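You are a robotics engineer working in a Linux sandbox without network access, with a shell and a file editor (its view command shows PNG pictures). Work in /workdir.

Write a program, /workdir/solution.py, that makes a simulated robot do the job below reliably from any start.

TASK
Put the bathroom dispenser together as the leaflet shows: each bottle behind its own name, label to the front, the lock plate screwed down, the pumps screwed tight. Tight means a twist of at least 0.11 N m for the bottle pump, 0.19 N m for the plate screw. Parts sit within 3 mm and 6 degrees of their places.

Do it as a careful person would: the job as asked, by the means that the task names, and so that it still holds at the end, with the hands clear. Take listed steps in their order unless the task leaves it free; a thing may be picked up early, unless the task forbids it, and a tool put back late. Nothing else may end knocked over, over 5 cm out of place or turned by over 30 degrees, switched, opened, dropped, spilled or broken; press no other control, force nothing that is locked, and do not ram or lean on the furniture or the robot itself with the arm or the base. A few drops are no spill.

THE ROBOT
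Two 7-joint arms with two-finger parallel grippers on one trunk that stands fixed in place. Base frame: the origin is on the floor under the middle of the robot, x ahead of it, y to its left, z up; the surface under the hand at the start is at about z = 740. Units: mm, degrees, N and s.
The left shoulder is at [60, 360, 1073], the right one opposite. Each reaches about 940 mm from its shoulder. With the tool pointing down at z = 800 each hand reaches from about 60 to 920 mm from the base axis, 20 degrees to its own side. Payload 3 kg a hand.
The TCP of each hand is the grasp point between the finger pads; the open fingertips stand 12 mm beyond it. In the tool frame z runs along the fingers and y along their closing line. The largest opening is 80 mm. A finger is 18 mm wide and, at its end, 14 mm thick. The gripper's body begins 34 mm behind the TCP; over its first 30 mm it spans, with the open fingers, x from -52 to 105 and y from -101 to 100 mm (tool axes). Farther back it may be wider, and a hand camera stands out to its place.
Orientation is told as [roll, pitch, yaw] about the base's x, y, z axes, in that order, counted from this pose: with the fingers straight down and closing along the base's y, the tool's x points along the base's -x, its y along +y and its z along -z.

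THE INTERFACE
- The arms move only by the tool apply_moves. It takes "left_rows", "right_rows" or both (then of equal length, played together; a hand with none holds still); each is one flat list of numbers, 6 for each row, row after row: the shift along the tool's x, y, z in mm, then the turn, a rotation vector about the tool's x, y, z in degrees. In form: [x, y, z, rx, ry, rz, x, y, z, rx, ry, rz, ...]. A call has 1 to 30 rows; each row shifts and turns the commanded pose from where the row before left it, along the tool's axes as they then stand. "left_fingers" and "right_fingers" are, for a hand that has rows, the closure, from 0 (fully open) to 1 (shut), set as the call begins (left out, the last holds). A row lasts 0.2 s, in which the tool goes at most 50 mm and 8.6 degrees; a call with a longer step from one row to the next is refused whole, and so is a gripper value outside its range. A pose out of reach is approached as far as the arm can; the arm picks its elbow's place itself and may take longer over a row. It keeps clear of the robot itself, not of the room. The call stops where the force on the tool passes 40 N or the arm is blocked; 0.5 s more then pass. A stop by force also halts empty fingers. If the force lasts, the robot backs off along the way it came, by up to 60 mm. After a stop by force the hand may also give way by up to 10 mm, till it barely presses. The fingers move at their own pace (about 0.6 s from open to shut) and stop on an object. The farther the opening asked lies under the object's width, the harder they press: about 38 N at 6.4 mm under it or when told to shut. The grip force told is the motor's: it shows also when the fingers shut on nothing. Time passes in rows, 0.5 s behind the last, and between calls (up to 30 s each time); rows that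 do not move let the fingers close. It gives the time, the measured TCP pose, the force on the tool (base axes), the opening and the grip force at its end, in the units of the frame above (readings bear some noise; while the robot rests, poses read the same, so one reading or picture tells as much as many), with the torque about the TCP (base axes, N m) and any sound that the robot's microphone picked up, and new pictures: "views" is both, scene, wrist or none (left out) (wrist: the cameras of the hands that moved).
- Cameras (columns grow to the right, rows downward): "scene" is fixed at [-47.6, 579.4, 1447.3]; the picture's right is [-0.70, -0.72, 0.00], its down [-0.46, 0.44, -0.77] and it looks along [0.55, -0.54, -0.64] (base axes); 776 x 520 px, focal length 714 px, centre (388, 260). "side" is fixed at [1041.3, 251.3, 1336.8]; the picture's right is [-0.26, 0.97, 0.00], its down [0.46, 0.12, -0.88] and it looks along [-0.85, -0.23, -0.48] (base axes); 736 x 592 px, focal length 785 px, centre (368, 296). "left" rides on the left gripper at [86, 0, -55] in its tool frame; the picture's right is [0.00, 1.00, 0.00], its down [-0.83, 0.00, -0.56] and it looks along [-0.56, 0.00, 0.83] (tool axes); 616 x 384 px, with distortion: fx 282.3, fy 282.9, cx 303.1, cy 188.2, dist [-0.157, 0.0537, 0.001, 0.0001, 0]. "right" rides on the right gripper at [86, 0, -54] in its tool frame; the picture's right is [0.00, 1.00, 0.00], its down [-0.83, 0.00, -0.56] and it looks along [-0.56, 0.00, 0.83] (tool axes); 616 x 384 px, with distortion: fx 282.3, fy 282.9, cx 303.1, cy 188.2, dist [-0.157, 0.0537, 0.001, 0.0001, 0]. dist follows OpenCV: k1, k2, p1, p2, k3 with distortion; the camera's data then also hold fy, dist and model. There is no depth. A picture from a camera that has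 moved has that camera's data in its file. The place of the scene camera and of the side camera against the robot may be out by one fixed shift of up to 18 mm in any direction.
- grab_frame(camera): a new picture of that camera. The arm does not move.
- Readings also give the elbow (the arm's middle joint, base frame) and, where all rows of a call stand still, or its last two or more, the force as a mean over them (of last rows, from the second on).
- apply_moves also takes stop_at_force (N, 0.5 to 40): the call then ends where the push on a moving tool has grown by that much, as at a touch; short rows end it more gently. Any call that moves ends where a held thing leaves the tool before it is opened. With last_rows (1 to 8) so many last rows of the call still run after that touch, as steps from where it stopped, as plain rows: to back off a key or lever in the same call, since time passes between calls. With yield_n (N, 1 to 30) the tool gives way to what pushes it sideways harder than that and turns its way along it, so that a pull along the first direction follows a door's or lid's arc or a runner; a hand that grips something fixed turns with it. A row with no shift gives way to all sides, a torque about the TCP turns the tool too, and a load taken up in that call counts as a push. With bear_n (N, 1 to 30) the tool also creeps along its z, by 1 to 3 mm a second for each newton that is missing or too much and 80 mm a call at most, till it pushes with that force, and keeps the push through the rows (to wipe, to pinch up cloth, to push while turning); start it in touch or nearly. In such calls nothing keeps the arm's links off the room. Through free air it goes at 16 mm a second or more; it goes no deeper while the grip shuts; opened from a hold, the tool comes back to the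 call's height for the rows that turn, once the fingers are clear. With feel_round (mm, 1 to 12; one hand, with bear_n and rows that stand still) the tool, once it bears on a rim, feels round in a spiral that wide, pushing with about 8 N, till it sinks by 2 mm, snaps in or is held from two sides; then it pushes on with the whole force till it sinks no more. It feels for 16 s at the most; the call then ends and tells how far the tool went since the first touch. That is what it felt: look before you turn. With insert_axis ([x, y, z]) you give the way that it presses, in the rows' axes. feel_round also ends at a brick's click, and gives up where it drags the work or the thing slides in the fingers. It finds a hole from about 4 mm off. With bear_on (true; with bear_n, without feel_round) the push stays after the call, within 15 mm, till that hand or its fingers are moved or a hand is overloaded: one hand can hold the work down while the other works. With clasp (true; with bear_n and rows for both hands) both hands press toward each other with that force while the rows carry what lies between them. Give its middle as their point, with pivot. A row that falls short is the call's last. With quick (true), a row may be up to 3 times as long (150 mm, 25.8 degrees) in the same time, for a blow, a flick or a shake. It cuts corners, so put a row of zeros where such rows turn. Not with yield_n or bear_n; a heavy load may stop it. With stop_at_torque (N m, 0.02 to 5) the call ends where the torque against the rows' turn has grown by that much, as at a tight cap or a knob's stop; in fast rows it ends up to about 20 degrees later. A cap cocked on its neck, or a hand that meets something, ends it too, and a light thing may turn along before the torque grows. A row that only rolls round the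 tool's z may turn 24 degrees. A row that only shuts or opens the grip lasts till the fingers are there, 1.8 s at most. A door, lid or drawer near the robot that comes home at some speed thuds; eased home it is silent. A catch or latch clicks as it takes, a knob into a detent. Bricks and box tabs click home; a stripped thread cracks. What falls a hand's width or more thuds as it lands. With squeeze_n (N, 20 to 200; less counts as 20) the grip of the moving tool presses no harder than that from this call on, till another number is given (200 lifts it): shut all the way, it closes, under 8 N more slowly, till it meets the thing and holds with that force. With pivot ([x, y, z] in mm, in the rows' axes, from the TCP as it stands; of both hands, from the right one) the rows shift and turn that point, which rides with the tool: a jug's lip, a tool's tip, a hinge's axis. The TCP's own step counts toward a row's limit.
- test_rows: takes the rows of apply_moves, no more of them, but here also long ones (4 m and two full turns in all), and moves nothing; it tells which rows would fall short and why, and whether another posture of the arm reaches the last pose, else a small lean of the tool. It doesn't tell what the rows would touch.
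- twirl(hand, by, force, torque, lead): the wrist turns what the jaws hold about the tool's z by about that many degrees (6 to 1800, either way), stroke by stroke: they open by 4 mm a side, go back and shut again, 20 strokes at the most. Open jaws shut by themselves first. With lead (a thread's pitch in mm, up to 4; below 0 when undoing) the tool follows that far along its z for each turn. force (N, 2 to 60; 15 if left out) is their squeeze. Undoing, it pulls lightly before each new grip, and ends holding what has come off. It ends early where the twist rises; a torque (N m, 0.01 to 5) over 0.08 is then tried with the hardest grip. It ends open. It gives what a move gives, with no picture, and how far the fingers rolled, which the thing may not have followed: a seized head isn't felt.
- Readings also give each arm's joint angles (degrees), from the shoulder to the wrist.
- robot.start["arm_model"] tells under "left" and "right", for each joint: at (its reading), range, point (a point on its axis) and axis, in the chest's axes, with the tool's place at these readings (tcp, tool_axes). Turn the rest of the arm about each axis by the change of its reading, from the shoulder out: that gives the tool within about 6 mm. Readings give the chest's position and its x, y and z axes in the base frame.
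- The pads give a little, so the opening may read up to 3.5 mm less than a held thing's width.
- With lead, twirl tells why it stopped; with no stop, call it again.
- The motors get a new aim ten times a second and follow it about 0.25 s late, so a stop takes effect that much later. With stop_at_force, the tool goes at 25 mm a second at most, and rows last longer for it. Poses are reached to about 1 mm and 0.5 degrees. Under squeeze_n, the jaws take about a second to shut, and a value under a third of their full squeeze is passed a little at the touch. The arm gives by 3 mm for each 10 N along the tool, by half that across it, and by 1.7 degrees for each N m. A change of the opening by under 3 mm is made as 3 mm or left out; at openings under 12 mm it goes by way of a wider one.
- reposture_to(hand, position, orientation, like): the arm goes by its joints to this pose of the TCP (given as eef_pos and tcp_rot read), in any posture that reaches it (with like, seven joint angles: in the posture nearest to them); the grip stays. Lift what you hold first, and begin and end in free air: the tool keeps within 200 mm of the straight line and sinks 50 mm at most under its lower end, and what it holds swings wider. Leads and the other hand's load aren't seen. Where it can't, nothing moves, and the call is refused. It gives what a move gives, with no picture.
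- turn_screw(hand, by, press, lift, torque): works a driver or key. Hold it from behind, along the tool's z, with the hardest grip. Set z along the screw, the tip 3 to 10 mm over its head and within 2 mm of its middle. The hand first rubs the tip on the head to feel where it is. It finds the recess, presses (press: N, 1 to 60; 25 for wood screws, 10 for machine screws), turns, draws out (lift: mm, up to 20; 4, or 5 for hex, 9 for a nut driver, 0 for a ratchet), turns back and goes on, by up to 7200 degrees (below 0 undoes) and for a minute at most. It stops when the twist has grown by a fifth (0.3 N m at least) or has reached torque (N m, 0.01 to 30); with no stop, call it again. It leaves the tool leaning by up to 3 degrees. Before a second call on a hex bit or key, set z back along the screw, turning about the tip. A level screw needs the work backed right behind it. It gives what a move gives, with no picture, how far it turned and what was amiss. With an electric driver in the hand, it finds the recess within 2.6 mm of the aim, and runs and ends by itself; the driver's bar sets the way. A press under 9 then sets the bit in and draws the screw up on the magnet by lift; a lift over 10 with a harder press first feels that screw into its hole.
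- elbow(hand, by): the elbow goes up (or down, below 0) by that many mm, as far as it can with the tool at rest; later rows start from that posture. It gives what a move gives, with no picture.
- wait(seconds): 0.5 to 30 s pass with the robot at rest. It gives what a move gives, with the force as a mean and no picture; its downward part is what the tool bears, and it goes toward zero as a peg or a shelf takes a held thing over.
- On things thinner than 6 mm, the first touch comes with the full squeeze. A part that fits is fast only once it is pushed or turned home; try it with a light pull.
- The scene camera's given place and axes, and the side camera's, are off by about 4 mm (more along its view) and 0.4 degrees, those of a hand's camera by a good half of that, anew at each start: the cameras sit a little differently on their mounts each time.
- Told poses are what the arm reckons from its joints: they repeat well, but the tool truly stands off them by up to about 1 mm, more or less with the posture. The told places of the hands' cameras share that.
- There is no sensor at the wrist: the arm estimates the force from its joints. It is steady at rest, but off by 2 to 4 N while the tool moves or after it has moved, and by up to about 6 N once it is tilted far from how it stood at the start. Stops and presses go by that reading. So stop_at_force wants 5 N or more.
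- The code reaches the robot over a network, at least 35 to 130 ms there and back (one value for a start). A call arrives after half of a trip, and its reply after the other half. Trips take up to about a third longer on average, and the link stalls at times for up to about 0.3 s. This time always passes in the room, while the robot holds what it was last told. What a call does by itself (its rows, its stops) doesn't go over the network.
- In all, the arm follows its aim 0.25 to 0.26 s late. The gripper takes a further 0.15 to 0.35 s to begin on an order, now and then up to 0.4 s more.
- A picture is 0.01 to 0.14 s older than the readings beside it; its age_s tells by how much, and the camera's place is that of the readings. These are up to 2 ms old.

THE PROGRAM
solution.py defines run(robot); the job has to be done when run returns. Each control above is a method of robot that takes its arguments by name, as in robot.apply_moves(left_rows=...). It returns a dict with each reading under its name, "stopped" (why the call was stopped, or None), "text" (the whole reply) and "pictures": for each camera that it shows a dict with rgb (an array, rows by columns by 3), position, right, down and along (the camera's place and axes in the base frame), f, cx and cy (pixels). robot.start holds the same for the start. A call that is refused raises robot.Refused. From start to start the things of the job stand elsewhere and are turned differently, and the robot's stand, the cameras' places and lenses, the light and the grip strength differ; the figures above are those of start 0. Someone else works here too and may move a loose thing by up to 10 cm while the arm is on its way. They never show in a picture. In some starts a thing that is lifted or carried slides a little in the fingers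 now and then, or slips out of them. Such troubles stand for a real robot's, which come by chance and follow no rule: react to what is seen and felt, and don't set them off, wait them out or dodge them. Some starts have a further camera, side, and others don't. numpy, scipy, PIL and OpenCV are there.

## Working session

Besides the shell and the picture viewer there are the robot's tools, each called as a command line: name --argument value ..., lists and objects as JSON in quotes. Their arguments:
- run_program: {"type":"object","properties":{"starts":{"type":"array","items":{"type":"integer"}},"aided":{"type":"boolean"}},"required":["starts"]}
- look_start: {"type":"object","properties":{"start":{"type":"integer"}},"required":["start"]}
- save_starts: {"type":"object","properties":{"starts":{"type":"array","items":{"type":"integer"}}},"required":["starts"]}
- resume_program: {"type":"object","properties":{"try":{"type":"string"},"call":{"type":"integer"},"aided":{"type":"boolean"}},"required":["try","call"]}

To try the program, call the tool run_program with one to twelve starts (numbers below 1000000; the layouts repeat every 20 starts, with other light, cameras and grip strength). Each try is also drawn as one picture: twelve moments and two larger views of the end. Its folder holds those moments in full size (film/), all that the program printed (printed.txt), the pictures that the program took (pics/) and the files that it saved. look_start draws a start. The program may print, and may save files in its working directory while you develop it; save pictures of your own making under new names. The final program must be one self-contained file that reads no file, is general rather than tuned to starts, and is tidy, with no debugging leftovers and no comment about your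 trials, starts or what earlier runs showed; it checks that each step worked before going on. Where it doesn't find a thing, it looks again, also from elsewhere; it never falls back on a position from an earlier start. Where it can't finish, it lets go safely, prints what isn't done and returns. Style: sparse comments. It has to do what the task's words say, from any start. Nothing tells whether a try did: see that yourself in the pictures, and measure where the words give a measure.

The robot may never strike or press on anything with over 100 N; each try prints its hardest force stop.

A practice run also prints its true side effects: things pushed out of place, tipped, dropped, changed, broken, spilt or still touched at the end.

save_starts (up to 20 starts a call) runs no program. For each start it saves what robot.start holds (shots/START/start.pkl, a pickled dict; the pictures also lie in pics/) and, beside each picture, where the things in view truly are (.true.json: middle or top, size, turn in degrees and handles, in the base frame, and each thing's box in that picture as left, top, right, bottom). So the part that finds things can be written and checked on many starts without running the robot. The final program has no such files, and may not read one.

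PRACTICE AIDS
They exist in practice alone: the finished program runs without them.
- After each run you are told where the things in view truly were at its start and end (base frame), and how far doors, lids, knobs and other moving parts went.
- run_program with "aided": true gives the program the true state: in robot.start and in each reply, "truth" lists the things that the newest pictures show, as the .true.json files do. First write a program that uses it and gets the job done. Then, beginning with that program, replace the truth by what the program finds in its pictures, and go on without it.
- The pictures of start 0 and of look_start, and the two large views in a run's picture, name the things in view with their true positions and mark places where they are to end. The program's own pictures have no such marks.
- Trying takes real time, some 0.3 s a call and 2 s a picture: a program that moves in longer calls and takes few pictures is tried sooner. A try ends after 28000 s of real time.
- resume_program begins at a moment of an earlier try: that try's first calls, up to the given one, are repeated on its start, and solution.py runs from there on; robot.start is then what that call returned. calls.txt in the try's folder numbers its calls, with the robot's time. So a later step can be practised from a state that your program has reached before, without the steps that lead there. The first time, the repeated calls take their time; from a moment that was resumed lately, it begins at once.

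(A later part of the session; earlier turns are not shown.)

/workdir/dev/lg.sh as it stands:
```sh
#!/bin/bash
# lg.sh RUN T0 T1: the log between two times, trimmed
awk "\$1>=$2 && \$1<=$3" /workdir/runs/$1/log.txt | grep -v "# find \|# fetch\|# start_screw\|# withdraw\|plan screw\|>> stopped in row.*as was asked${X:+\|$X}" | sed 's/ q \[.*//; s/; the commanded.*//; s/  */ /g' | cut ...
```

```bash
cd /workdir; X="settle\| view " W=165 dev/lg.sh 076_start139 1373 1840 | grep -v "nudge" | head -120
```

```text
1373 fit pump m0.54 v128,129 [ 612.1 -148.1 899.5] yaw -15.9 tilt 0.0 d [-0.6 -0.1 -0. ] 0.0 | err 0.9 2.7 -0.0 tyaw -1 tilt 0
1373 @ lag 16.3 | err 0.6 0.8 -0.0 tyaw -1 tilt 0
1373 ===== put a pump on the shampoo bottle call 863
1373 # set_pump shampoo bottle call 863
1373 plan pump None 0.0s
1377 fit pump m0.83 v130 [ 539.4 -412.5 766.6] yaw -6.3 tilt 90.0 d [-0.4 0.1 0. ] 0.1 | err -0.2 0.7 -0.1 tyaw 174 tilt 90
1386 fit pump m0.81 v131,132,133 [ 539.5 -412.8 766.6] yaw -6.3 tilt 90.0 d [ 0.1 -0.3 0. ] 0.0 | err -0.2 0.4 -0.1 tyaw 174 tilt 90
1386 @ lag -1.1 | err -0.2 0.3 -0.2 tyaw 174 tilt 90
1386 # move_to pump call 871
1386 plan pump None 0.0s
1386 # shift pump call 871
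1386 # pick pump call 871
1421 fit pump m0.81 v134 [ 540. -413. 766.6] yaw -6.3 tilt 90.0 d [ 0.6 -0.2 0. ] 0.0 | err 0.4 0.1 -0.2 tyaw 174 tilt 90
1423 fit pump m0.91 v135 [ 540. -412.9 766.6] yaw -6.2 tilt 90.0 d [-0. 0.1 0. ] 0.1 | err 0.3 0.2 -0.2 tyaw 174 tilt 90
1426 sink -> False r [ 544. -413.6 770.3] [0.0, 0.0, 3.7] F [-1.9, 0.1, 2.0] Tz 0.1 w 49.6
1428 shut w 32.0
1428 close_on -> None r [ 544. -413.5 770.4] [0.0, 0.0, 3.7] F [-1.6, -0.4, 1.6] Tz 0.11 w 32.0
1428 is_caught -> False r [ 544. -413.5 770.4] [0.0, 0.0, 3.7] F [-1.6, -0.4, 1.6] Tz 0.11 w 32.0
1429 # set_down right call 880
1429 low way [ 544.1 -413.6 895.3] [446.3 46.6 895.3] [446.3 46.6 895.3] [446.3 46.6 895.3] [446.3 46.6 795.3]
1445 sink -> False r [444.7 46.7 774. ] [0.1, 0.0, -135.2] F [0.0, 1.3, 0.2] Tz -0.09 w 32.0
1447 sink -> True r [445. 47.2 770.5] [0.1, 0.0, -135.2] F [0.6, 0.8, 0.2] Tz -0.01 w 32.0
1447 lower -> 0.2 r [445. 47.2 770.5] [0.1, 0.0, -135.2] F [0.6, 0.8, 0.2] Tz -0.01 w 32.0
1472 # spot pump call 896
1472 fit pump m0.76 v136,137,138 [448.5 49. 766.6] yaw -144.6 tilt 90.0 d [-0.7 -0.6 0. ] 0.6 | err -7.7 9.7 -0.1 tyaw 36 tilt 90
1472 fit pump m0.87 v136,137,138 [448.7 49. 766.6] yaw -144.5 tilt 90.0 d [-0.5 -0.6 0. ] 0.5 | err -0.7 0.1 -0.1 tyaw 36 tilt 90
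1475 fit pump m0.88 v139 [448.5 49.2 766.6] yaw -144.5 tilt 90.0 d [-0.2 0.2 0. ] 0.0 | err -0.9 0.4 -0.1 tyaw 36 tilt 90
1486 fit pump m0.85 v140,141,142 [448.5 49.2 766.6] yaw -144.5 tilt 90.0 d [ 0. -0. 0.] 0.0 | err -0.9 0.4 -0.1 tyaw 36 tilt 90
1486 @ lag -0.9 | err -0.9 0.4 -0.2 tyaw 36 tilt 90
1486 plan pump ('1.16', 'left', 'yaw -145 z-3 lean35 open50') 0.3s
1486 # pick pump call 904
1492 fit pump m0.90 v143 [448.5 49.1 766.6] yaw -144.6 tilt 90.0 d [ 0. -0.1 0. ] 0.1 | err -0.9 0.2 -0.2 tyaw 36 tilt 90
1494 fit pump m0.73 v144 [448.3 49.1 766.6] yaw -144.6 tilt 90.0 d [-0.2 0. 0. ] 0.0 | err -1.1 0.3 -0.2 tyaw 36 tilt 90
1498 sink -> False l [451.1 51.3 769.7] [0.3, 34.9, -144.5] F [0.5, -1.8, 0.8] Tz 0.02 w 50.0
1499 shut w 32.0
1499 close_on -> None l [451.1 51.3 769.8] [0.3, 34.9, -144.4] F [0.7, -1.8, 1.0] Tz 0.02 w 32.0
1499 is_caught -> False l [451.1 51.3 769.8] [0.3, 34.9, -144.4] F [0.7, -1.8, 1.0] Tz 0.02 w 32.0
1500 # set_down left call 913
1500 # hover call 913
1502 sink -> False l [459.4 51.2 783.3] [0.3, 34.9, -144.4] F [-0.1, -2.0, 0.3] Tz 0.07 w 32.0
1502 low way [459. 51.1 817.7] [552.4 -41.2 902.6] [ 552.4 -41.2 1055.1] [ 613. -76.2 1055.1] [ 613. -76.2 1035.1]
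1509 fit pump m0.83 v145 [ 611.1 -79.6 1039.2] yaw 120.7 tilt 0.2 d [-0.5 -0.5 0.3] 0.3 HELD | err -1.6 -1.4 0.7 tyaw 121 tilt 0
1509 fit shampoo bo m0.00 v145 [611.3 -78.8 762.1] yaw 0.5 tilt 0.0 d [0. 0. 0.] 0.0 | err 0.3 0.2 0.1 tyaw 0 tilt 0
1511 fit pump m0.84 v146 [ 610.8 -78.9 1029. ] yaw 120.8 tilt 0.7 d [-0.5 -0.7 0.2] 0.5 HELD | err -2.1 -1.9 0.5 tyaw 121 tilt 0
1511 fit shampoo bo m0.00 v146 [611.3 -78.8 762.1] yaw 0.5 tilt 0.0 d [0. 0. 0.] 0.0 | err 0.3 0.2 0.1 tyaw 0 tilt 0
1519 sink -> False l [613.6 -74.8 906.2] [0.0, -54.2, -123.9] F [-2.0, 0.3, 1.5] Tz 0.18 w 32.0
1521 sink -> True l [613.6 -75.4 902.3] [-0.2, -54.2, -123.8] F [-2.7, 1.0, 1.9] Tz 0.13 w 32.0
1521 lower -> 0.6 l [613.6 -75.4 902.3] [-0.2, -54.2, -123.8] F [-2.7, 1.0, 1.9] Tz 0.13 w 32.0
1528 fit pump m0.89 v147 [611.7 -78. 906.2] yaw 120.3 tilt 0.2 d [ 0.9 1.2 -0. ] 0.0 | err -0.1 0.4 0.7 tyaw 121 tilt 0
1536 fit pump m0.68 v148,149 [611.8 -78.5 906.2] yaw 120.3 tilt 0.2 d [ 0.1 -0.5 -0. ] 0.0 | err 0.0 -0.1 0.7 tyaw 121 tilt 0
1536 @ lag -1.2 | err -0.1 -0.1 0.7 tyaw 121 tilt 0
1536 plan pump ('0.00', 'right', 'yaw 119') 0.2s
1542 # pick pump call 935
1547 fit pump m0.76 v150 [612.8 -78.8 906.2] yaw 119.1 tilt 0.2 d [ 1. -0.3 -0. ] 0.0 | err 0.9 -0.4 0.7 tyaw 121 tilt 0
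1549 fit pump m0.76 v151 [612.6 -78.6 906.2] yaw 119.1 tilt 0.2 d [-0.2 0.2 -0. ] 0.0 | err 0.7 -0.2 0.7 tyaw 121 tilt 0
1554 sink -> False r [612.7 -78.3 906.6] [-0.1, -0.2, 119.0] F [-0.4, 0.6, -0.2] Tz 0.03 w 50.0
1555 shut w 32.0
1555 close_on -> None r [612.4 -78.4 906.5] [0.4, -0.2, 119.0] F [-1.2, -1.0, -0.5] Tz -0.1 w 32.0
1558 is_caught -> False r [612.5 -78.5 912.5] [0.3, -0.2, 119.0] F [0.6, 0.9, -1.8] Tz -0.17 w 32.0
1559 # hover call 947
1565 fit pump m0.64 v152 [ 612.3 -78.8 1024. ] yaw 0.5 tilt 0.2 d [ 0.9 -0.1 -0. ] 0.1 HELD | err 0.7 0.3 0.5 tyaw 2 tilt 0
1565 fit pump m0.66 v152 [ 614. -78.9 1022.2] yaw 0.5 tilt 0.8 d [ 2.6 -0.2 -1.8] 0.7 HELD | err 2.0 0.1 -1.2 tyaw 2 tilt 0
1565 fit shampoo bo m1.00 v152 [612. -77.9 762.1] yaw 2.5 tilt 0.0 d [0.7 0.9 0. ] 2.0 | err 1.0 0.1 0.1 tyaw 1 tilt 0
1569 fit pump m0.64 v153 [ 611.7 -77.9 1014.3] yaw 2.4 tilt 0.2 d [ 0.1 0. -0.1] 0.1 HELD | err 1.1 0.8 -0.2 tyaw 4 tilt 1
1569 fit pump m0.67 v153 [ 613.3 -77.9 1012.6] yaw 2.4 tilt 0.9 d [ 1.8 0.1 -1.7] 0.8 HELD | err 2.2 0.8 -1.8 tyaw 4 tilt 1
1569 fit shampoo bo m0.93 v153 [611.6 -78.1 762.1] yaw 2.2 tilt 0.0 d [-0.4 -0.2 0. ] 0.3 | err 0.6 -0.1 0.1 tyaw 1 tilt 0
1576 sink -> False r [611.4 -77.2 909.4] [0.3, 0.1, 2.4] F [0.1, 0.5, 2.7] Tz -0.03 w 32.0
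1578 sink -> True r [611.9 -77.4 906. ] [0.2, 0.1, 2.4] F [-0.1, -2.4, 1.5] Tz 0.11 w 32.0
1578 lower -> -0.2 r [611.9 -77.4 906. ] [0.2, 0.1, 2.4] F [-0.1, -2.4, 1.5] Tz 0.11 w 32.0
1589 fit pump m0.61 v154,155 [611.8 -78.2 905.6] yaw 2.4 tilt 0.0 d [-1. -0.8 -0. ] 0.0 | err 0.3 0.5 0.1 tyaw 4 tilt 0
1589 fit pump m0.65 v154,155 [611.8 -78.2 905.6] yaw 2.4 tilt 0.0 d [-0.9 -0.8 -0. ] 0.0 | err 0.3 0.5 0.1 tyaw 4 tilt 0
1589 @ lag 0.5 | err 0.3 0.4 0.1 tyaw 4 tilt 0
1589 ===== tighten the pump on the shampoo bottle call 964
1589 # tighten_pump shampoo bottle call 964
1593 fit pump m0.70 v156 [611.7 -77.8 905.6] yaw 2.9 tilt 0.0 d [-0.1 0.4 -0. ] 0.0 | err 0.2 0.9 0.1 tyaw 4 tilt 0
1596 sink -> False r [611.5 -78.1 905.8] [-0.1, 0.2, -177.0] F [1.8, 1.1, 1.9] Tz 0.0 w 50.4
1598 shut w 32.4
1605 sink -> False r [611.3 -77.6 952.8] [0.1, 0.0, 3.0] F [-0.9, -0.8, -2.4] Tz 0.01 w 61.2
1605 @ stroke r 180 left 540 None
1611 fit pump m0.75 v157 [611.9 -77.7 904.1] yaw -177.5 tilt 0.0 d [ 0.1 0.1 -0. ] 0.0 | err 0.4 0.6 0.6 tyaw -176 tilt 0
1614 sink -> False r [611.5 -77.4 904.4] [0.1, -0.2, -177.3] F [-0.8, -0.9, 1.3] Tz 0.17 w 50.4
1616 shut w 32.4
1624 sink -> False r [612.1 -77.5 951.3] [0.1, -0.1, 2.2] F [-0.8, 0.6, -2.7] Tz -0.16 w 61.2
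1624 @ stroke r 180 left 359 None
1630 fit pump m0.65 v158 [613.1 -78.3 902.6] yaw 2.2 tilt 0.0 d [ 1.2 -0.6 -0. ] 0.0 | err 1.6 0.5 0.1 tyaw 4 tilt 0
1633 sink -> False r [613.1 -77.8 902.3] [-0.2, 0.3, -177.7] F [0.6, 0.3, 1.7] Tz 0.11 w 50.4
1635 shut w 32.4
1643 sink -> False r [614.2 -78.8 950.6] [-0.3, -0.1, 1.9] F [-0.5, -0.8, -2.6] Tz -0.03 w 61.2
1643 @ stroke r 180 left 179 None
1649 fit pump m0.76 v159 [611.7 -77.9 901.1] yaw -178.1 tilt 0.0 d [-1.3 0.4 -0. ] 0.0 | err 0.2 0.3 0.6 tyaw -177 tilt 0
1653 sink -> False r [611.6 -77.8 901.3] [-0.2, -0.1, -178.3] F [-1.3, 0.6, -0.3] Tz 0.13 w 50.4
1655 shut w 32.4
1669 sink -> False r [611.1 -77.9 949.8] [-0.2, -0.2, -14.6] F [-0.2, 0.2, -2.5] Tz -0.13 w 60.8
1673 @ stroke r 179 left -17 twist 0.44
1682 fit pump m0.43 v160,161 [611.3 -77.7 899.5] yaw -14.1 tilt 0.0 d [-0.5 0.2 -0. ] 0.0 | err -0.0 2.9 -0.0 tyaw 3 tilt 0
1682 fit pump m0.44 v160,161 [611.3 -77.7 899.5] yaw -14.1 tilt 0.0 d [-0.5 0.2 -0. ] 0.0 | err -0.0 2.9 -0.0 tyaw 3 tilt 0
1682 PRINT Could not tighten the pump on the shampoo bottle: the pump is not where it was.
1698 fit holder m0.98 v162 [ 613.1 -147.7 750.1] yaw 0.6 tilt 0.0 d [1.1 1.1 0. ] 0.1 | err 1.1 0.3 2.1 tyaw 1 tilt 0
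1698 ===== tighten the pump on the shampoo bottle call 1026
1698 # tighten_pump shampoo bottle call 1026
1704 fit pump m0.64 v163 [611.5 -78. 899.5] yaw -14.0 tilt 0.0 d [-1.3 -1.2 -0. ] 0.0 | err 0.2 2.5 -0.0 tyaw 3 tilt 0
1708 sink -> False r [611.2 -77.9 899.5] [0.1, 0.1, 165.7] F [0.3, 1.5, 1.8] Tz 0.0 w 49.6
1710 shut w 32.0
1721 sink -> False r [612. -78.5 947.9] [0.0, 0.3, 128.2] F [1.2, -0.6, -1.1] Tz -0.01 w 61.2
1726 @ stroke r 20 left -54 twist 0.46
1732 fit pump m0.38 v164,165 [611.1 -77.7 899.2] yaw -50.8 tilt 0.0 d [-0.4 0.3 -0. ] 0.0 | err 2.0 6.3 -0.3 tyaw 3 tilt 0
1732 PRINT Could not tighten the pump on the shampoo bottle: the pump is not where it was.
1747 fit holder m1.00 v166 [ 612.9 -147.7 750.1] yaw 0.6 tilt 0.0 d [-0.2 0. 0. ] 0.0 | err 0.9 0.3 2.1 tyaw 1 tilt 0
1747 ===== tighten the pump on the shampoo bottle call 1061
1747 # tighten_pump shampoo bottle call 1061
1753 fit pump m0.71 v167 [611.2 -77.7 899.2] yaw -50.8 tilt 0.0 d [-0.1 0.3 -0. ] 0.0 | err 2.1 6.3 -0.3 tyaw 3 tilt 0
1756 sink -> False r [611.4 -77.8 899.5] [-0.1, 0.0, 129.0] F [1.2, 0.7, 1.6] Tz -0.05 w 50.0
1758 shut w 32.0
1770 sink -> True r [611.8 -77.6 919. ] [-0.2, 0.1, 91.7] F [-0.4, -1.4, -0.7] Tz 0.0 w 60.8
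1770 PRINT Could not tighten the pump on the shampoo bottle: the fingers caught on the pump.
1784 fit holder m0.35 v168 [ 613.7 -144.5 750.1] yaw -6.3 tilt 0.0 d [0.8 3.2 0. ] 6.9 | err 24.7 -10.5 2.1 tyaw -6 tilt 0
1784 fit holder m0.69 v168 [ 614.6 -136.7 750.1] yaw -6.3 tilt 0.0 d [ 1.7 11. 0. ] 6.9 | err 25.6 -2.7 2.1 tyaw -6 tilt 0
1784 ===== tighten the pump on the shampoo bottle call 1089
1784 # tighten_pump shampoo bottle call 1089
1789 fit pump m0.00 v169 [623.5 -62.2 898.9] yaw -93.7 tilt 0.0 d [ 2.2 4.8 -0. ] 0.0 | err 34.0 9.2 -0.6 tyaw -2 tilt 0
```

```bash
cd /workdir; X="settle\| view " W=165 dev/lg.sh 076_start137 1755 2165 | grep -v "nudge\|fit pump m0.[0-4]" | head -100
```

```text
1755 @ lag 16.5 | err -0.1 0.4 -0.3 tyaw 0 tilt 0
1755 ===== put a pump on the shampoo bottle call 1050
1755 # set_pump shampoo bottle call 1050
1755 plan pump None 0.0s
1760 fit pump m0.90 v183 [ 542.8 -131.1 766.3] yaw -165.0 tilt 90.0 d [-0.3 -0.4 0. ] 0.1 | err 0.4 -0.2 -0.4 tyaw 15 tilt 90
1770 fit pump m0.87 v184,185,186 [ 543.2 -131.1 766.3] yaw -165.0 tilt 90.0 d [ 0.4 -0. 0. ] 0.0 | err 0.8 -0.2 -0.4 tyaw 15 tilt 90
1770 @ lag -0.2 | err 0.8 -0.2 -0.4 tyaw 15 tilt 90
1770 # move_to pump call 1058
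1770 plan pump None 0.0s
1770 # shift pump call 1058
1770 # pick pump call 1058
1804 fit pump m0.74 v187 [ 543.1 -131.2 766.3] yaw -165.2 tilt 90.0 d [-0. -0. 0.] 0.2 | err 0.8 -0.4 -0.4 tyaw 15 tilt 90
1807 fit pump m0.81 v188 [ 543.1 -131.4 766.3] yaw -165.1 tilt 90.0 d [-0. -0.3 0. ] 0.2 | err 0.8 -0.5 -0.4 tyaw 15 tilt 90
1812 sink -> False r [ 571. -112.7 769.8] [-0.1, -0.1, -5.0] F [-0.6, -1.2, 0.5] Tz -0.11 w 79.8
1818 shut w 31.8
1818 close_on -> None r [ 571.4 -110.5 769.5] [0.1, 0.1, -4.2] F [1.9, 2.2, -1.4] Tz 0.49 w 31.8
1818 is_caught -> False r [ 571.4 -110.5 769.5] [0.1, 0.1, -4.2] F [1.9, 2.2, -1.4] Tz 0.49 w 31.8
1820 PRINT Could not put a pump on the shampoo bottle: the pump slipped in the fingers.
1836 fit holder m0.97 v189 [662.1 -1. 749.8] yaw -0.7 tilt 0.0 d [-1. -1.3 0. ] 0.4 | err 1.1 -0.0 1.8 tyaw -1 tilt 0
1846 # spot pump call 1089
1846 fit pump m0.87 v190,191,192 [ 539.3 -124. 766.3] yaw -168.9 tilt 90.0 d [0.9 1.4 0. ] 0.9 | err 0.9 0.3 -0.4 tyaw 11 tilt 90
1850 fit pump m0.86 v193 [ 538.7 -123.9 766.3] yaw -168.7 tilt 90.0 d [-0.6 0.2 0. ] 0.2 | err 0.3 0.7 -0.4 tyaw 11 tilt 90
1850 ===== put a pump on the shampoo bottle call 1091
1850 # set_pump shampoo bottle call 1091
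1850 plan pump None 0.0s
1852 fit pump m0.83 v194 [ 539. -123.5 766.3] yaw -168.6 tilt 90.0 d [0.4 0.3 0. ] 0.1 | err 0.6 1.0 -0.4 tyaw 11 tilt 90
1867 fit pump m0.87 v195,196,197 [ 539. -124.1 766.3] yaw -168.7 tilt 90.0 d [-0. -0.6 0. ] 0.1 | err 0.6 0.4 -0.4 tyaw 11 tilt 90
1867 @ lag 0.0 | err 0.6 0.4 -0.4 tyaw 11 tilt 90
1867 # move_to pump call 1099
1867 plan pump None 0.0s
1867 # shift pump call 1099
1867 # pick pump call 1099
1904 fit pump m0.75 v198 [ 538.6 -124.1 766.3] yaw -169.0 tilt 90.0 d [-0.4 -0. 0. ] 0.3 | err 0.3 0.2 -0.4 tyaw 11 tilt 90
1906 fit pump m0.78 v199 [ 538.9 -124.5 766.3] yaw -169.0 tilt 90.0 d [ 0.3 -0.4 0. ] 0.0 | err 0.6 -0.2 -0.4 tyaw 11 tilt 90
1912 sink -> False r [ 566.3 -109. 769.8] [-0.3, 0.0, 0.7] F [-0.2, -1.2, -0.3] Tz -0.14 w 70.0
1918 shut w 30.4
1918 close_on -> None r [ 566.6 -111.1 769.8] [-0.3, 0.1, 0.7] F [-1.6, -4.7, 0.6] Tz -0.1 w 30.4
1918 is_caught -> False r [ 566.6 -111.1 769.8] [-0.3, 0.1, 0.7] F [-1.6, -4.7, 0.6] Tz -0.1 w 30.4
1919 PRINT Could not put a pump on the shampoo bottle: the pump slipped in the fingers.
1925 is_caught -> False r [ 566.4 -109.2 783.9] [0.0, 0.0, 0.9] F [-1.5, -1.6, 0.8] Tz -0.02 w 12.8
1928 # find_load call 1118
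1929 fit pump m0.50 v200 [ 537.4 -109.1 1003. ] yaw 179.8 tilt 86.1 d [1.1 0.1 0.4] 3.9 HELD | err 4.7 6.6 15.5 tyaw 4 tilt 67
1929 fit pump m0.52 v200 [ 537.7 -109.5 1006.8] yaw -179.9 tilt 80.6 d [ 0.8 -0.4 0.1] 1.5 HELD | err 4.3 6.4 15.6 tyaw 4 tilt 67
1929 fit pump m0.60 v200 [ 538. -108.9 1008.6] yaw -179.5 tilt 73.8 d [-0.2 0.3 -2.1] 0.4 HELD | err 3.1 7.3 13.0 tyaw 4 tilt 67
1929 fit pump m0.67 v200 [ 539.5 -108.9 1004. ] yaw -178.9 tilt 73.8 d [ 3. 0.2 -1. ] 0.2 HELD | err 4.6 7.7 8.3 tyaw 4 tilt 67
1929 fit pump m0.72 v200 [ 538.6 -109.1 1002. ] yaw -179.0 tilt 64.8 d [ 3.4 0.1 -2.7] 1.0 HELD | err 1.1 7.4 0.7 tyaw 4 tilt 67
1941 fit holder m0.99 v201 [662. -1.3 749.8] yaw -0.4 tilt 0.0 d [-0.2 -0.2 0. ] 0.2 | err 1.0 -0.3 1.8 tyaw -1 tilt 0
1941 ===== put a pump on the shampoo bottle call 1122
1941 # set_pump shampoo bottle call 1122
1941 # move_to pump call 1122
1941 # put_aside right call 1122
1941 # set_down right call 1122
1941 # hover call 1122
1949 fit pump m0.61 v202 [ 508.8 -204.3 995.5] yaw 30.0 tilt 0.2 d [-0. 0.1 -0.1] 0.1 HELD | err -8.8 9.4 -3.0 tyaw 104 tilt 8
1949 fit pump m0.70 v202 [ 508.8 -203.7 996.5] yaw 30.0 tilt 2.7 d [0. 0.7 0.8] 2.6 HELD | err -8.6 8.2 -1.9 tyaw 104 tilt 8
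1949 fit pump m0.72 v202 [ 508.8 -203.7 996.5] yaw 30.0 tilt 2.9 d [0. 0.6 0.8] 2.8 HELD | err -8.6 8.1 -1.8 tyaw 104 tilt 8
1952 fit pump m0.61 v203 [ 508.5 -205.4 985.4] yaw 30.1 tilt 0.1 d [ 0.1 -0.2 -0.2] 0.0 HELD | err -8.1 8.3 -2.1 tyaw 104 tilt 5
1952 fit pump m0.67 v203 [ 508.5 -206.5 985.3] yaw 30.0 tilt 3.3 d [ 0.1 -1.3 -0.3] 3.2 HELD | err -7.9 5.0 -2.0 tyaw 104 tilt 5
1955 sink -> True r [ 508.4 -201.7 939.8] [-1.2, 71.7, 93.8] F [-2.6, -5.0, 4.9] Tz -0.09 w 13.0
1955 lower -> 104.0 r [ 508.4 -201.7 939.8] [-1.2, 71.7, 93.8] F [-2.6, -5.0, 4.9] Tz -0.09 w 13.0
1972 >> the right tool went since the first touch: [-0.1, 0.6, -2.8]
1973 sink -> True r [ 507.9 -201.1 936.2] [-0.5, 71.7, 95.1] F [-3.1, -5.2, 3.2] Tz -0.02 w 12.8
1973 lower -> 100.4 r [ 507.9 -201.1 936.2] [-0.5, 71.7, 95.1] F [-3.1, -5.2, 3.2] Tz -0.02 w 12.8
1990 >> the right tool went since the first touch: [2.3, 3.7, -3.5]
1992 sink -> True r [ 511.3 -198.2 932.2] [-0.7, 71.6, 95.9] F [-2.9, -4.8, 3.1] Tz 0.01 w 13.2
1992 lower -> 96.4 r [ 511.3 -198.2 932.2] [-0.7, 71.6, 95.9] F [-2.9, -4.8, 3.1] Tz 0.01 w 13.2
2009 >> the right tool went since the first touch: [-0.2, 1.0, -4.3]
2009 >> stopped in row 2 (right hand): it sank and bears again, or is held from two sides
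2010 sink -> True r [ 511.4 -197.7 871.2] [2.7, 73.1, 98.9] F [-2.5, -5.9, 4.3] Tz -0.15 w 13.2
2010 lower -> 35.5 r [ 511.4 -197.7 871.2] [2.7, 73.1, 98.9] F [-2.5, -5.9, 4.3] Tz -0.15 w 13.2
2027 >> the right tool went since the first touch: [8.0, -1.9, -3.1]
2028 sink -> True r [ 519.7 -199.6 868.2] [5.2, 73.0, 99.0] F [-5.5, -4.9, 5.9] Tz -0.27 w 13.2
2028 lower -> 32.5 r [ 519.7 -199.6 868.2] [5.2, 73.0, 99.0] F [-5.5, -4.9, 5.9] Tz -0.27 w 13.2
2033 >> the right tool went since the first touch: [-0.3, -0.1, 0.0]
2033 >> stopped in row 2 (right hand): it sank and bears again, or is held from two sides
2034 sink -> True r [ 519.3 -199.6 868.1] [3.5, 72.8, 98.3] F [-1.8, -4.3, 4.2] Tz -0.09 w 13.2
2034 lower -> 32.4 r [ 519.3 -199.6 868.1] [3.5, 72.8, 98.3] F [-1.8, -4.3, 4.2] Tz -0.09 w 13.2
2034 PRINT Could not put a pump on the shampoo bottle: the pump does not come to rest in its place.
2042 is_caught -> False r [ 519.1 -199.6 873.9] [3.5, 72.8, 98.3] F [-1.6, -4.9, 3.6] Tz -0.17 w 13.2
2046 # find_load call 1149
2046 fit pump m0.51 v204 [ 518.9 -193. 1095. ] yaw 29.0 tilt 18.3 d [-0.1 1.5 0.9] 1.2 HELD | err -8.5 11.5 -5.5 tyaw 105 tilt 44
2046 fit pump m0.54 v204 [ 518.4 -184. 1094.1] yaw 24.3 tilt 41.8 d [ 0.6 -2.3 5.1] 0.8 HELD | err -7.5 7.2 2.6 tyaw 105 tilt 44
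2046 fit pump m0.55 v204 [ 518.3 -183.6 1094.1] yaw 23.8 tilt 43.5 d [ 0.9 -5.6 7.9] 5.6 HELD | err -7.5 6.8 3.4 tyaw 105 tilt 44
2046 fit pump m0.58 v204 [ 518.3 -189.2 1084.8] yaw 24.3 tilt 41.9 d [0. 0.2 4.9] 0.9 HELD | err -7.5 1.9 -6.7 tyaw 105 tilt 44
2064 fit holder m0.98 v205 [661.8 -1.3 749.8] yaw -0.5 tilt 0.0 d [-0.2 -0. 0. ] 0.0 | err 0.8 -0.3 1.8 tyaw -1 tilt 0
2064 # put_aside right call 1153
2064 # set_down right call 1153
2064 # hover call 1153
2070 fit pump m0.57 v206 [ 508.2 -205.7 995.9] yaw -29.9 tilt 0.0 d [-0.2 -0.1 0.3] 0.2 HELD | err 0.6 9.6 -3.6 tyaw 49 tilt 2
2070 fit pump m0.63 v206 [ 508. -205.8 998. ] yaw -30.0 tilt 0.4 d [-0.4 -0.2 2.4] 0.3 HELD | err 0.2 9.3 -1.5 tyaw 49 tilt 2
2070 fit pump m0.67 v206 [ 508.1 -205.8 998.1] yaw -29.9 tilt 1.4 d [-0.3 -0.2 2.6] 1.2 HELD | err -0.3 8.9 -1.3 tyaw 49 tilt 2
2075 fit pump m0.58 v207 [ 509. -205. 986.3] yaw -29.8 tilt 0.2 d [-0.1 -0.1 0.2] 0.2 HELD | err 0.5 9.3 -3.3 tyaw 49 tilt 2
2075 fit pump m0.60 v207 [ 508.9 -205.1 987.1] yaw -29.8 tilt 0.3 d [-0.2 -0.1 1.1] 0.3 HELD | err 0.4 9.2 -2.4 tyaw 49 tilt 2
2075 fit pump m0.63 v207 [ 509. -205. 988.7] yaw -29.9 tilt 2.1 d [-0. -0. 2.7] 2.1 HELD | err -0.7 8.4 -0.6 tyaw 49 tilt 2
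2081 sink -> True r [ 516.2 -199.7 873. ] [0.3, 31.0, 35.2] F [1.1, -2.8, 1.9] Tz -0.35 w 13.2
2081 lower -> 35.4 r [ 516.2 -199.7 873. ] [0.3, 31.0, 35.2] F [1.1, -2.8, 1.9] Tz -0.35 w 13.2
2098 >> the right tool went since the first touch: [4.6, 2.0, -3.1]
2099 sink -> True r [ 520.7 -197.7 869.8] [0.6, 31.5, 31.2] F [-1.5, -2.9, -0.1] Tz -0.28 w 13.2
2099 lower -> 32.3 r [ 520.7 -197.7 869.8] [0.6, 31.5, 31.2] F [-1.5, -2.9, -0.1] Tz -0.28 w 13.2
2105 >> the right tool went since the first touch: [0.3, 0.0, -0.1]
```

```bash
cd /workdir; for r in 132 137; do T=$(grep -a "===== lay the lock plate aside" runs/076_start$r/log.txt | head -1 | awk '{print $1}'); E=$(grep -a "===== lay the lock plate call" runs/076_start$r/log.txt | head -1 | awk '{print $1}'); echo "#### $r"; X="settle\| view \|faces\|is_caught\|close_on" W=150 dev/lg.sh 076_start$r $((T+60)) $E | head -48; done
```

```text
#### 132
 386 fit lock plate m1.00 v57 [427.2 78.4 755.9] yaw 0.1 tilt 3.5 d [0.2 0.2 0. ] 0.0 | err 0.3 -0.5 -1.6 tyaw 0 tilt 3
 386 ===== seat the shower gel bottle call 194
 386 # seat_bottle shower gel bottle call 194
 396 fit holder m0.65 v58 [514.1 -97.8 748.9] yaw -0.2 tilt 0.0 d [1.1 3.2 0. ] 0.3 | err 1.1 2.2 0.9 tyaw 0 tilt 0
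 404 fit shower gel m0.95 v59 [497.7 189.6 748.9] yaw 0.2 tilt 0.0 d [-0.3 -0.5 0. ] 1.0 | err -0.3 -0.4 -1.1 tyaw 0 tilt 0
 404 # read_label shower gel bottle call 201
 404 plan shower gel bottle ('0.36', 'left', 'yaw -90') 0.4s
 404 # pick shower gel bottle call 201
 408 fit shower gel m0.69 v60 [498. 189.3 748.9] yaw 0.0 tilt 0.0 d [ 0.4 -0.3 0. ] 0.2 | err 0.0 -0.7 -1.1 tyaw 0 tilt 0
 408 fit shower gel m0.71 v60 [498.1 190.7 748.9] yaw -0.2 tilt 0.0 d [0.5 1. 0. ] 0.4 | err 0.1 0.7 -1.1 tyaw 0 tilt 0
 410 fit shower gel m0.63 v61 [497.7 189.7 748.9] yaw 0.4 tilt 0.0 d [-0. 0.1 0. ] 0.3 | err -0.3 -0.3 -1.1 tyaw 0 tilt 0
 416 sink -> False l [497.8 189.4 853.1] [0.1, 0.0, -89.8] F [-0.8, -0.6, -2.5] Tz -0.07 w 66.0
 418 shut w 49.9
 418 # hover call 212
 418 low way [497.6 189.7 901.1] [394.1 -98.1 901.1] [394.1 -98.1 919.1] [514.1 -98.1 919.1] [514.1 -98.1 919.1]
 427 fit shower gel m0.78 v62 [514. -99.6 812.9] yaw -0.1 tilt 0.2 d [ 0.1 -2.3 -1.7] 0.3 HELD | err -0.1 -2.3 -3.1 tyaw 0 tilt 0
 427 fit holder m0.68 v62 [512.8 -97.9 748.9] yaw 1.6 tilt 0.0 d [-1.4 -0. 0. ] 1.8 | err -0.2 2.1 0.9 tyaw 0 tilt 0
 431 fit shower gel m0.81 v63 [512.7 -99.7 804.6] yaw 1.7 tilt 1.4 d [ 0.1 -1.7 -0.3] 1.2 HELD | err 0.5 -2.1 -3.4 tyaw 2 tilt 0
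 431 fit holder m0.43 v63 [513.3 -97.8 748.9] yaw -0.0 tilt 0.0 d [0.5 0. 0. ] 1.6 | err 0.3 2.2 0.9 tyaw 0 tilt 0
 431 fit holder m0.52 v63 [513.5 -97.8 748.9] yaw -1.4 tilt 0.0 d [0.7 0. 0. ] 3.0 | err 0.5 2.2 0.9 tyaw 0 tilt 0
 437 sink -> True l [514. -97. 892.3] [-0.2, 1.4, -91.8] F [-0.9, -0.3, 0.6] Tz 0.06 w 49.9
 437 lower -> 25.1 l [514. -97. 892.3] [-0.2, 1.4, -91.8] F [-0.9, -0.3, 0.6] Tz 0.06 w 49.9
 454 >> the left tool went since the first touch: [-0.7, -0.4, -0.9]
 455 sink -> True l [512.8 -96.4 891.2] [-0.1, 1.5, -91.9] F [-1.5, -1.3, -1.3] Tz -0.07 w 49.9
 455 lower -> 24.0 l [512.8 -96.4 891.2] [-0.1, 1.5, -91.9] F [-1.5, -1.3, -1.3] Tz -0.07 w 49.9
 455 PRINT Could not seat the shower gel bottle: the shower gel bottle does not come to rest in its place.
 464 # find_load call 232
 465 fit shower gel m0.87 v64 [512.4 -88.5 948.2] yaw -1.7 tilt 5.3 d [0.2 8.8 1.5] 5.3 HELD | err 0.1 -1.6 -2.1 tyaw -2 tilt 4
 473 fit holder m0.54 v65 [513.9 -97.6 748.9] yaw 0.1 tilt 0.0 d [0.4 0.2 0. ] 1.5 | err 0.9 2.4 0.9 tyaw 0 tilt 0
 473 ===== seat the shower gel bottle call 236
 473 # seat_bottle shower gel bottle call 236
 481 fit holder m0.57 v66 [513.7 -98. 748.9] yaw 0.1 tilt 0.0 d [-0.2 -0.4 0. ] 0.0 | err 0.7 2.0 0.9 tyaw 0 tilt 0
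 481 # hover call 239
 489 fit shower gel m0.93 v67 [513.8 -98.1 815.5] yaw 0.2 tilt 1.3 d [-0. -2. 0.6] 1.5 HELD | err -0.2 -2.6 -1.5 tyaw 0 tilt 1
 489 fit holder m0.30 v67 [513.3 -98.1 748.9] yaw -1.6 tilt 0.0 d [-0.4 -0. 0. ] 1.8 | err 0.3 1.9 0.9 tyaw 0 tilt 0
 493 fit shower gel m0.91 v68 [512.8 -96.8 804.8] yaw 0.3 tilt 1.0 d [0. 1.2 0. ] 1.0 HELD | err 0.2 -2.0 -2.2 tyaw 0 tilt 1
 493 fit holder m0.41 v68 [513.7 -98. 748.9] yaw -3.3 tilt 0.0 d [-0.1 -0. 0. ] 3.4 | err 0.7 2.0 0.9 tyaw 0 tilt 0
 498 sink -> True l [514.3 -97.5 887.8] [-0.2, -3.9, -90.1] F [-0.6, -2.2, -4.3] Tz -0.11 w 49.9
 498 lower -> 22.5 l [514.3 -97.5 887.8] [-0.2, -3.9, -90.1] F [-0.6, -2.2, -4.3] Tz -0.11 w 49.9
 502 >> the left tool went since the first touch: [-0.4, -1.1, -22.6]
 502 >> stopped in row 2 (left hand): it sank and bears again, or is held from two sides
 503 sink -> True l [513.4 -99.6 864.7] [0.1, -2.5, -89.9] F [-0.2, 0.9, -0.5] Tz -0.05 w 49.9
 503 lower -> -0.7 l [513.4 -99.6 864.7] [0.1, -2.5, -89.9] F [-0.2, 0.9, -0.5] Tz -0.05 w 49.9
 517 @ elbow right [-51. -50. 89. 139. 52. 50. 32.] 1275.9 -> [-46. -11. 83. 143. -3. 34. 70.] 1385.0
 519 fit shower gel m0.83 v69 [ 515.5 -100.9 760.9] yaw 2.5 tilt 0.0 d [ 1.8 -2.9 0. ] 2.4 | err 2.5 -0.9 -1.1 tyaw 0 tilt 0
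 519 ===== lay the lock plate call 260
 519 # lay_plate call 260
#### 137
 335 plan shower gel bottle ('5.66', 'left', 'yaw 111') 0.4s
 335 # pick shower gel bottle call 181
 345 fit shower gel m0.88 v61 [661.1 289.8 749.8] yaw -159.0 tilt 0.0 d [-0.2 -0.1 0. ] 0.2 | err 0.1 -0.2 -0.2 tyaw -159 tilt 0
 347 fit shower gel m0.82 v62 [661.1 290.1 749.8] yaw -158.8 tilt 0.0 d [0. 0.3 0. ] 0.3 | err 0.1 0.1 -0.2 tyaw -159 tilt 0
 351 sink -> False l [660.8 290.2 854.1] [0.0, 14.9, 111.4] F [-0.8, -1.5, 2.7] Tz 0.24 w 65.6
 352 shut w 50.0
 353 # hover call 191
 353 low way [661. 290. 868.1] [663.5 180. 868.1] [ 663.5 180. 1022.1] [ 663.5 -0. 1022.1] [663.5 -0. 920.1]
 368 >> stopped in row 20 (left hand): the force on the tool passed its limit at 45 N (the readings are from after the stop); the commande
 368 PRINT Could not seat the shower gel bottle: the left arm was stopped: stopped in row 20 (left hand): the force on the tool passed its limit at 45
 375 # find_load call 200
 376 fit shower gel m0.41 v63 [665.6 -0.8 943.4] yaw 0.3 tilt 0.4 d [ 0.1 -3. -3.9] 1.1 HELD | err 2.6 6.7 6.4 tyaw 0 tilt 14
 376 fit shower gel m0.50 v63 [665.6 -3.6 935.4] yaw 0.3 tilt 4.2 d [ 0.1 -5.8 0.1] 3.5 HELD | err 2.8 9.3 -1.7 tyaw 0 tilt 14
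 376 fit shower gel m0.67 v63 [665.7 -2.5 940.8] yaw 0.1 tilt 6.9 d [ 0.2 -4.7 5.4] 6.2 HELD | err 2.9 13.5 3.3 tyaw 0 tilt 14
 383 fit holder m0.89 v64 [663.4 0.4 749.8] yaw -0.1 tilt 0.0 d [-0.1 0.2 0. ] 0.2 | err 0.4 0.4 1.8 tyaw 0 tilt 0
 383 ===== seat the shower gel bottle call 204
 383 # seat_bottle shower gel bottle call 204
 385 fit holder m0.90 v65 [663.4 0.4 749.8] yaw -0.1 tilt 0.0 d [-0. -0. 0.] 0.0 | err 0.4 0.4 1.8 tyaw 0 tilt 0
 385 # hover call 206
 393 fit shower gel m0.58 v66 [663.3 -3.3 812.2] yaw -0.0 tilt 0.4 d [-0. -2.9 -3.4] 0.4 HELD | err 1.2 9.1 3.2 tyaw 0 tilt 5
 393 fit shower gel m0.60 v66 [663.3 0.2 812.1] yaw -0.0 tilt 1.1 d [-0.1 0.5 2.6] 1.2 HELD | err 1.1 10.9 3.1 tyaw 0 tilt 5
 393 fit shower gel m0.64 v66 [663.3 -2.7 811.7] yaw -0.1 tilt 0.1 d [-0.1 -2.4 8.1] 0.3 HELD | err 1.2 9.2 2.7 tyaw 0 tilt 5
 393 fit holder m1.00 v66 [663.2 -0.6 749.8] yaw 0.3 tilt 0.0 d [-0.2 -1. 0. ] 0.4 | err 0.2 -0.6 1.8 tyaw 0 tilt 0
 395 fit shower gel m0.62 v67 [663. 3.9 807.3] yaw 0.3 tilt 1.5 d [0. 4.2 1.3] 1.3 HELD | err 0.8 12.2 4.3 tyaw 1 tilt 5
 395 fit holder m1.00 v67 [663.3 -0.7 749.8] yaw 0.1 tilt 0.0 d [ 0.2 -0.1 0. ] 0.2 | err 0.3 -0.7 1.8 tyaw 0 tilt 0
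 400 sink -> True l [662.8 -7.7 906.2] [0.0, 20.0, -89.4] F [-0.4, -3.6, 0.7] Tz 0.12 w 49.0
 400 lower -> 31.4 l [662.8 -7.7 906.2] [0.0, 20.0, -89.4] F [-0.4, -3.6, 0.7] Tz 0.12 w 49.0
 417 >> the left tool went since the first touch: [-0.9, -0.4, -0.1]
 418 sink -> True l [661.4 -7.2 906.2] [0.6, 20.0, -90.1] F [0.1, -1.2, 4.4] Tz 0.08 w 49.0
 418 lower -> 31.4 l [661.4 -7.2 906.2] [0.6, 20.0, -90.1] F [0.1, -1.2, 4.4] Tz 0.08 w 49.0
 418 PRINT Could not seat the shower gel bottle: the shower gel bottle does not come to rest in its place.
 427 # find_load call 226
 428 fit shower gel m0.56 v68 [662.6 -1.4 941.4] yaw -0.0 tilt 0.4 d [-0. -1. -6.1] 0.5 HELD | err 0.6 9.1 3.4 tyaw 0 tilt 4
 428 fit shower gel m0.60 v68 [662.7 -2.2 939.6] yaw -0.2 tilt 0.6 d [-0. -1.9 -1.9] 0.7 HELD | err 0.6 8.0 1.6 tyaw 0 tilt 4
 428 fit shower gel m0.86 v68 [662.8 -16.7 939. ] yaw -0.2 tilt 5.0 d [ 0.1 -16.3 -8.6] 4.9 HELD | err 0.6 0.1 0.7 tyaw 0 tilt 4
 434 fit holder m0.88 v69 [663.6 0.3 749.8] yaw -0.1 tilt 0.0 d [0.3 1. 0. ] 0.2 | err 0.6 0.3 1.8 tyaw 0 tilt 0
 434 ===== seat the shower gel bottle call 230
 434 # seat_bottle shower gel bottle call 230
 437 fit holder m0.88 v70 [663.9 0.1 749.8] yaw -0.1 tilt 0.0 d [ 0.3 -0.2 0. ] 0.0 | err 0.9 0.1 1.8 tyaw 0 tilt 0
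 437 # hover call 232
 444 fit shower gel m0.95 v71 [663.2 -0.8 815.3] yaw 0.0 tilt 0.0 d [-0.1 -0.2 -0.8] 0.2 HELD | err 0.3 0.2 0.3 tyaw 0 tilt 0
 444 fit holder m0.92 v71 [663.5 0. 749.8] yaw 0.5 tilt 0.0 d [-0.3 -0.1 0. ] 0.6 | err 0.5 0.0 1.8 tyaw 0 tilt 0
 447 fit shower gel m0.91 v72 [663.1 -0.2 805.6] yaw 0.6 tilt 0.0 d [-0.1 -0.1 -0. ] 0.1 HELD | err 0.1 -0.2 -0.4 tyaw 1 tilt 0
 447 fit holder m0.92 v72 [663.1 0.1 749.8] yaw 0.1 tilt 0.0 d [-0.4 0.1 0. ] 0.4 | err 0.1 0.1 1.8 tyaw 0 tilt 0
 451 sink -> False l [663.4 -0.1 888. ] [-0.1, 24.9, -89.9] F [0.7, -1.0, 3.0] Tz 0.2 w 48.8
 453 sink -> True l [663.7 -0.5 884.8] [-0.1, 24.9, -89.9] F [1.9, -1.2, 2.8] Tz 0.11 w 48.8
 453 lower -> 0.3 l [663.7 -0.5 884.8] [-0.1, 24.9, -89.9] F [1.9, -1.2, 2.8] Tz 0.11 w 48.8
 459 fit shower gel m0.83 v73 [663.6 -0.4 761.8] yaw -0.2 tilt 0.0 d [ 0.4 -0.5 0. ] 0.3 | err 0.6 -0.4 -0.2 tyaw 0 tilt 0
```

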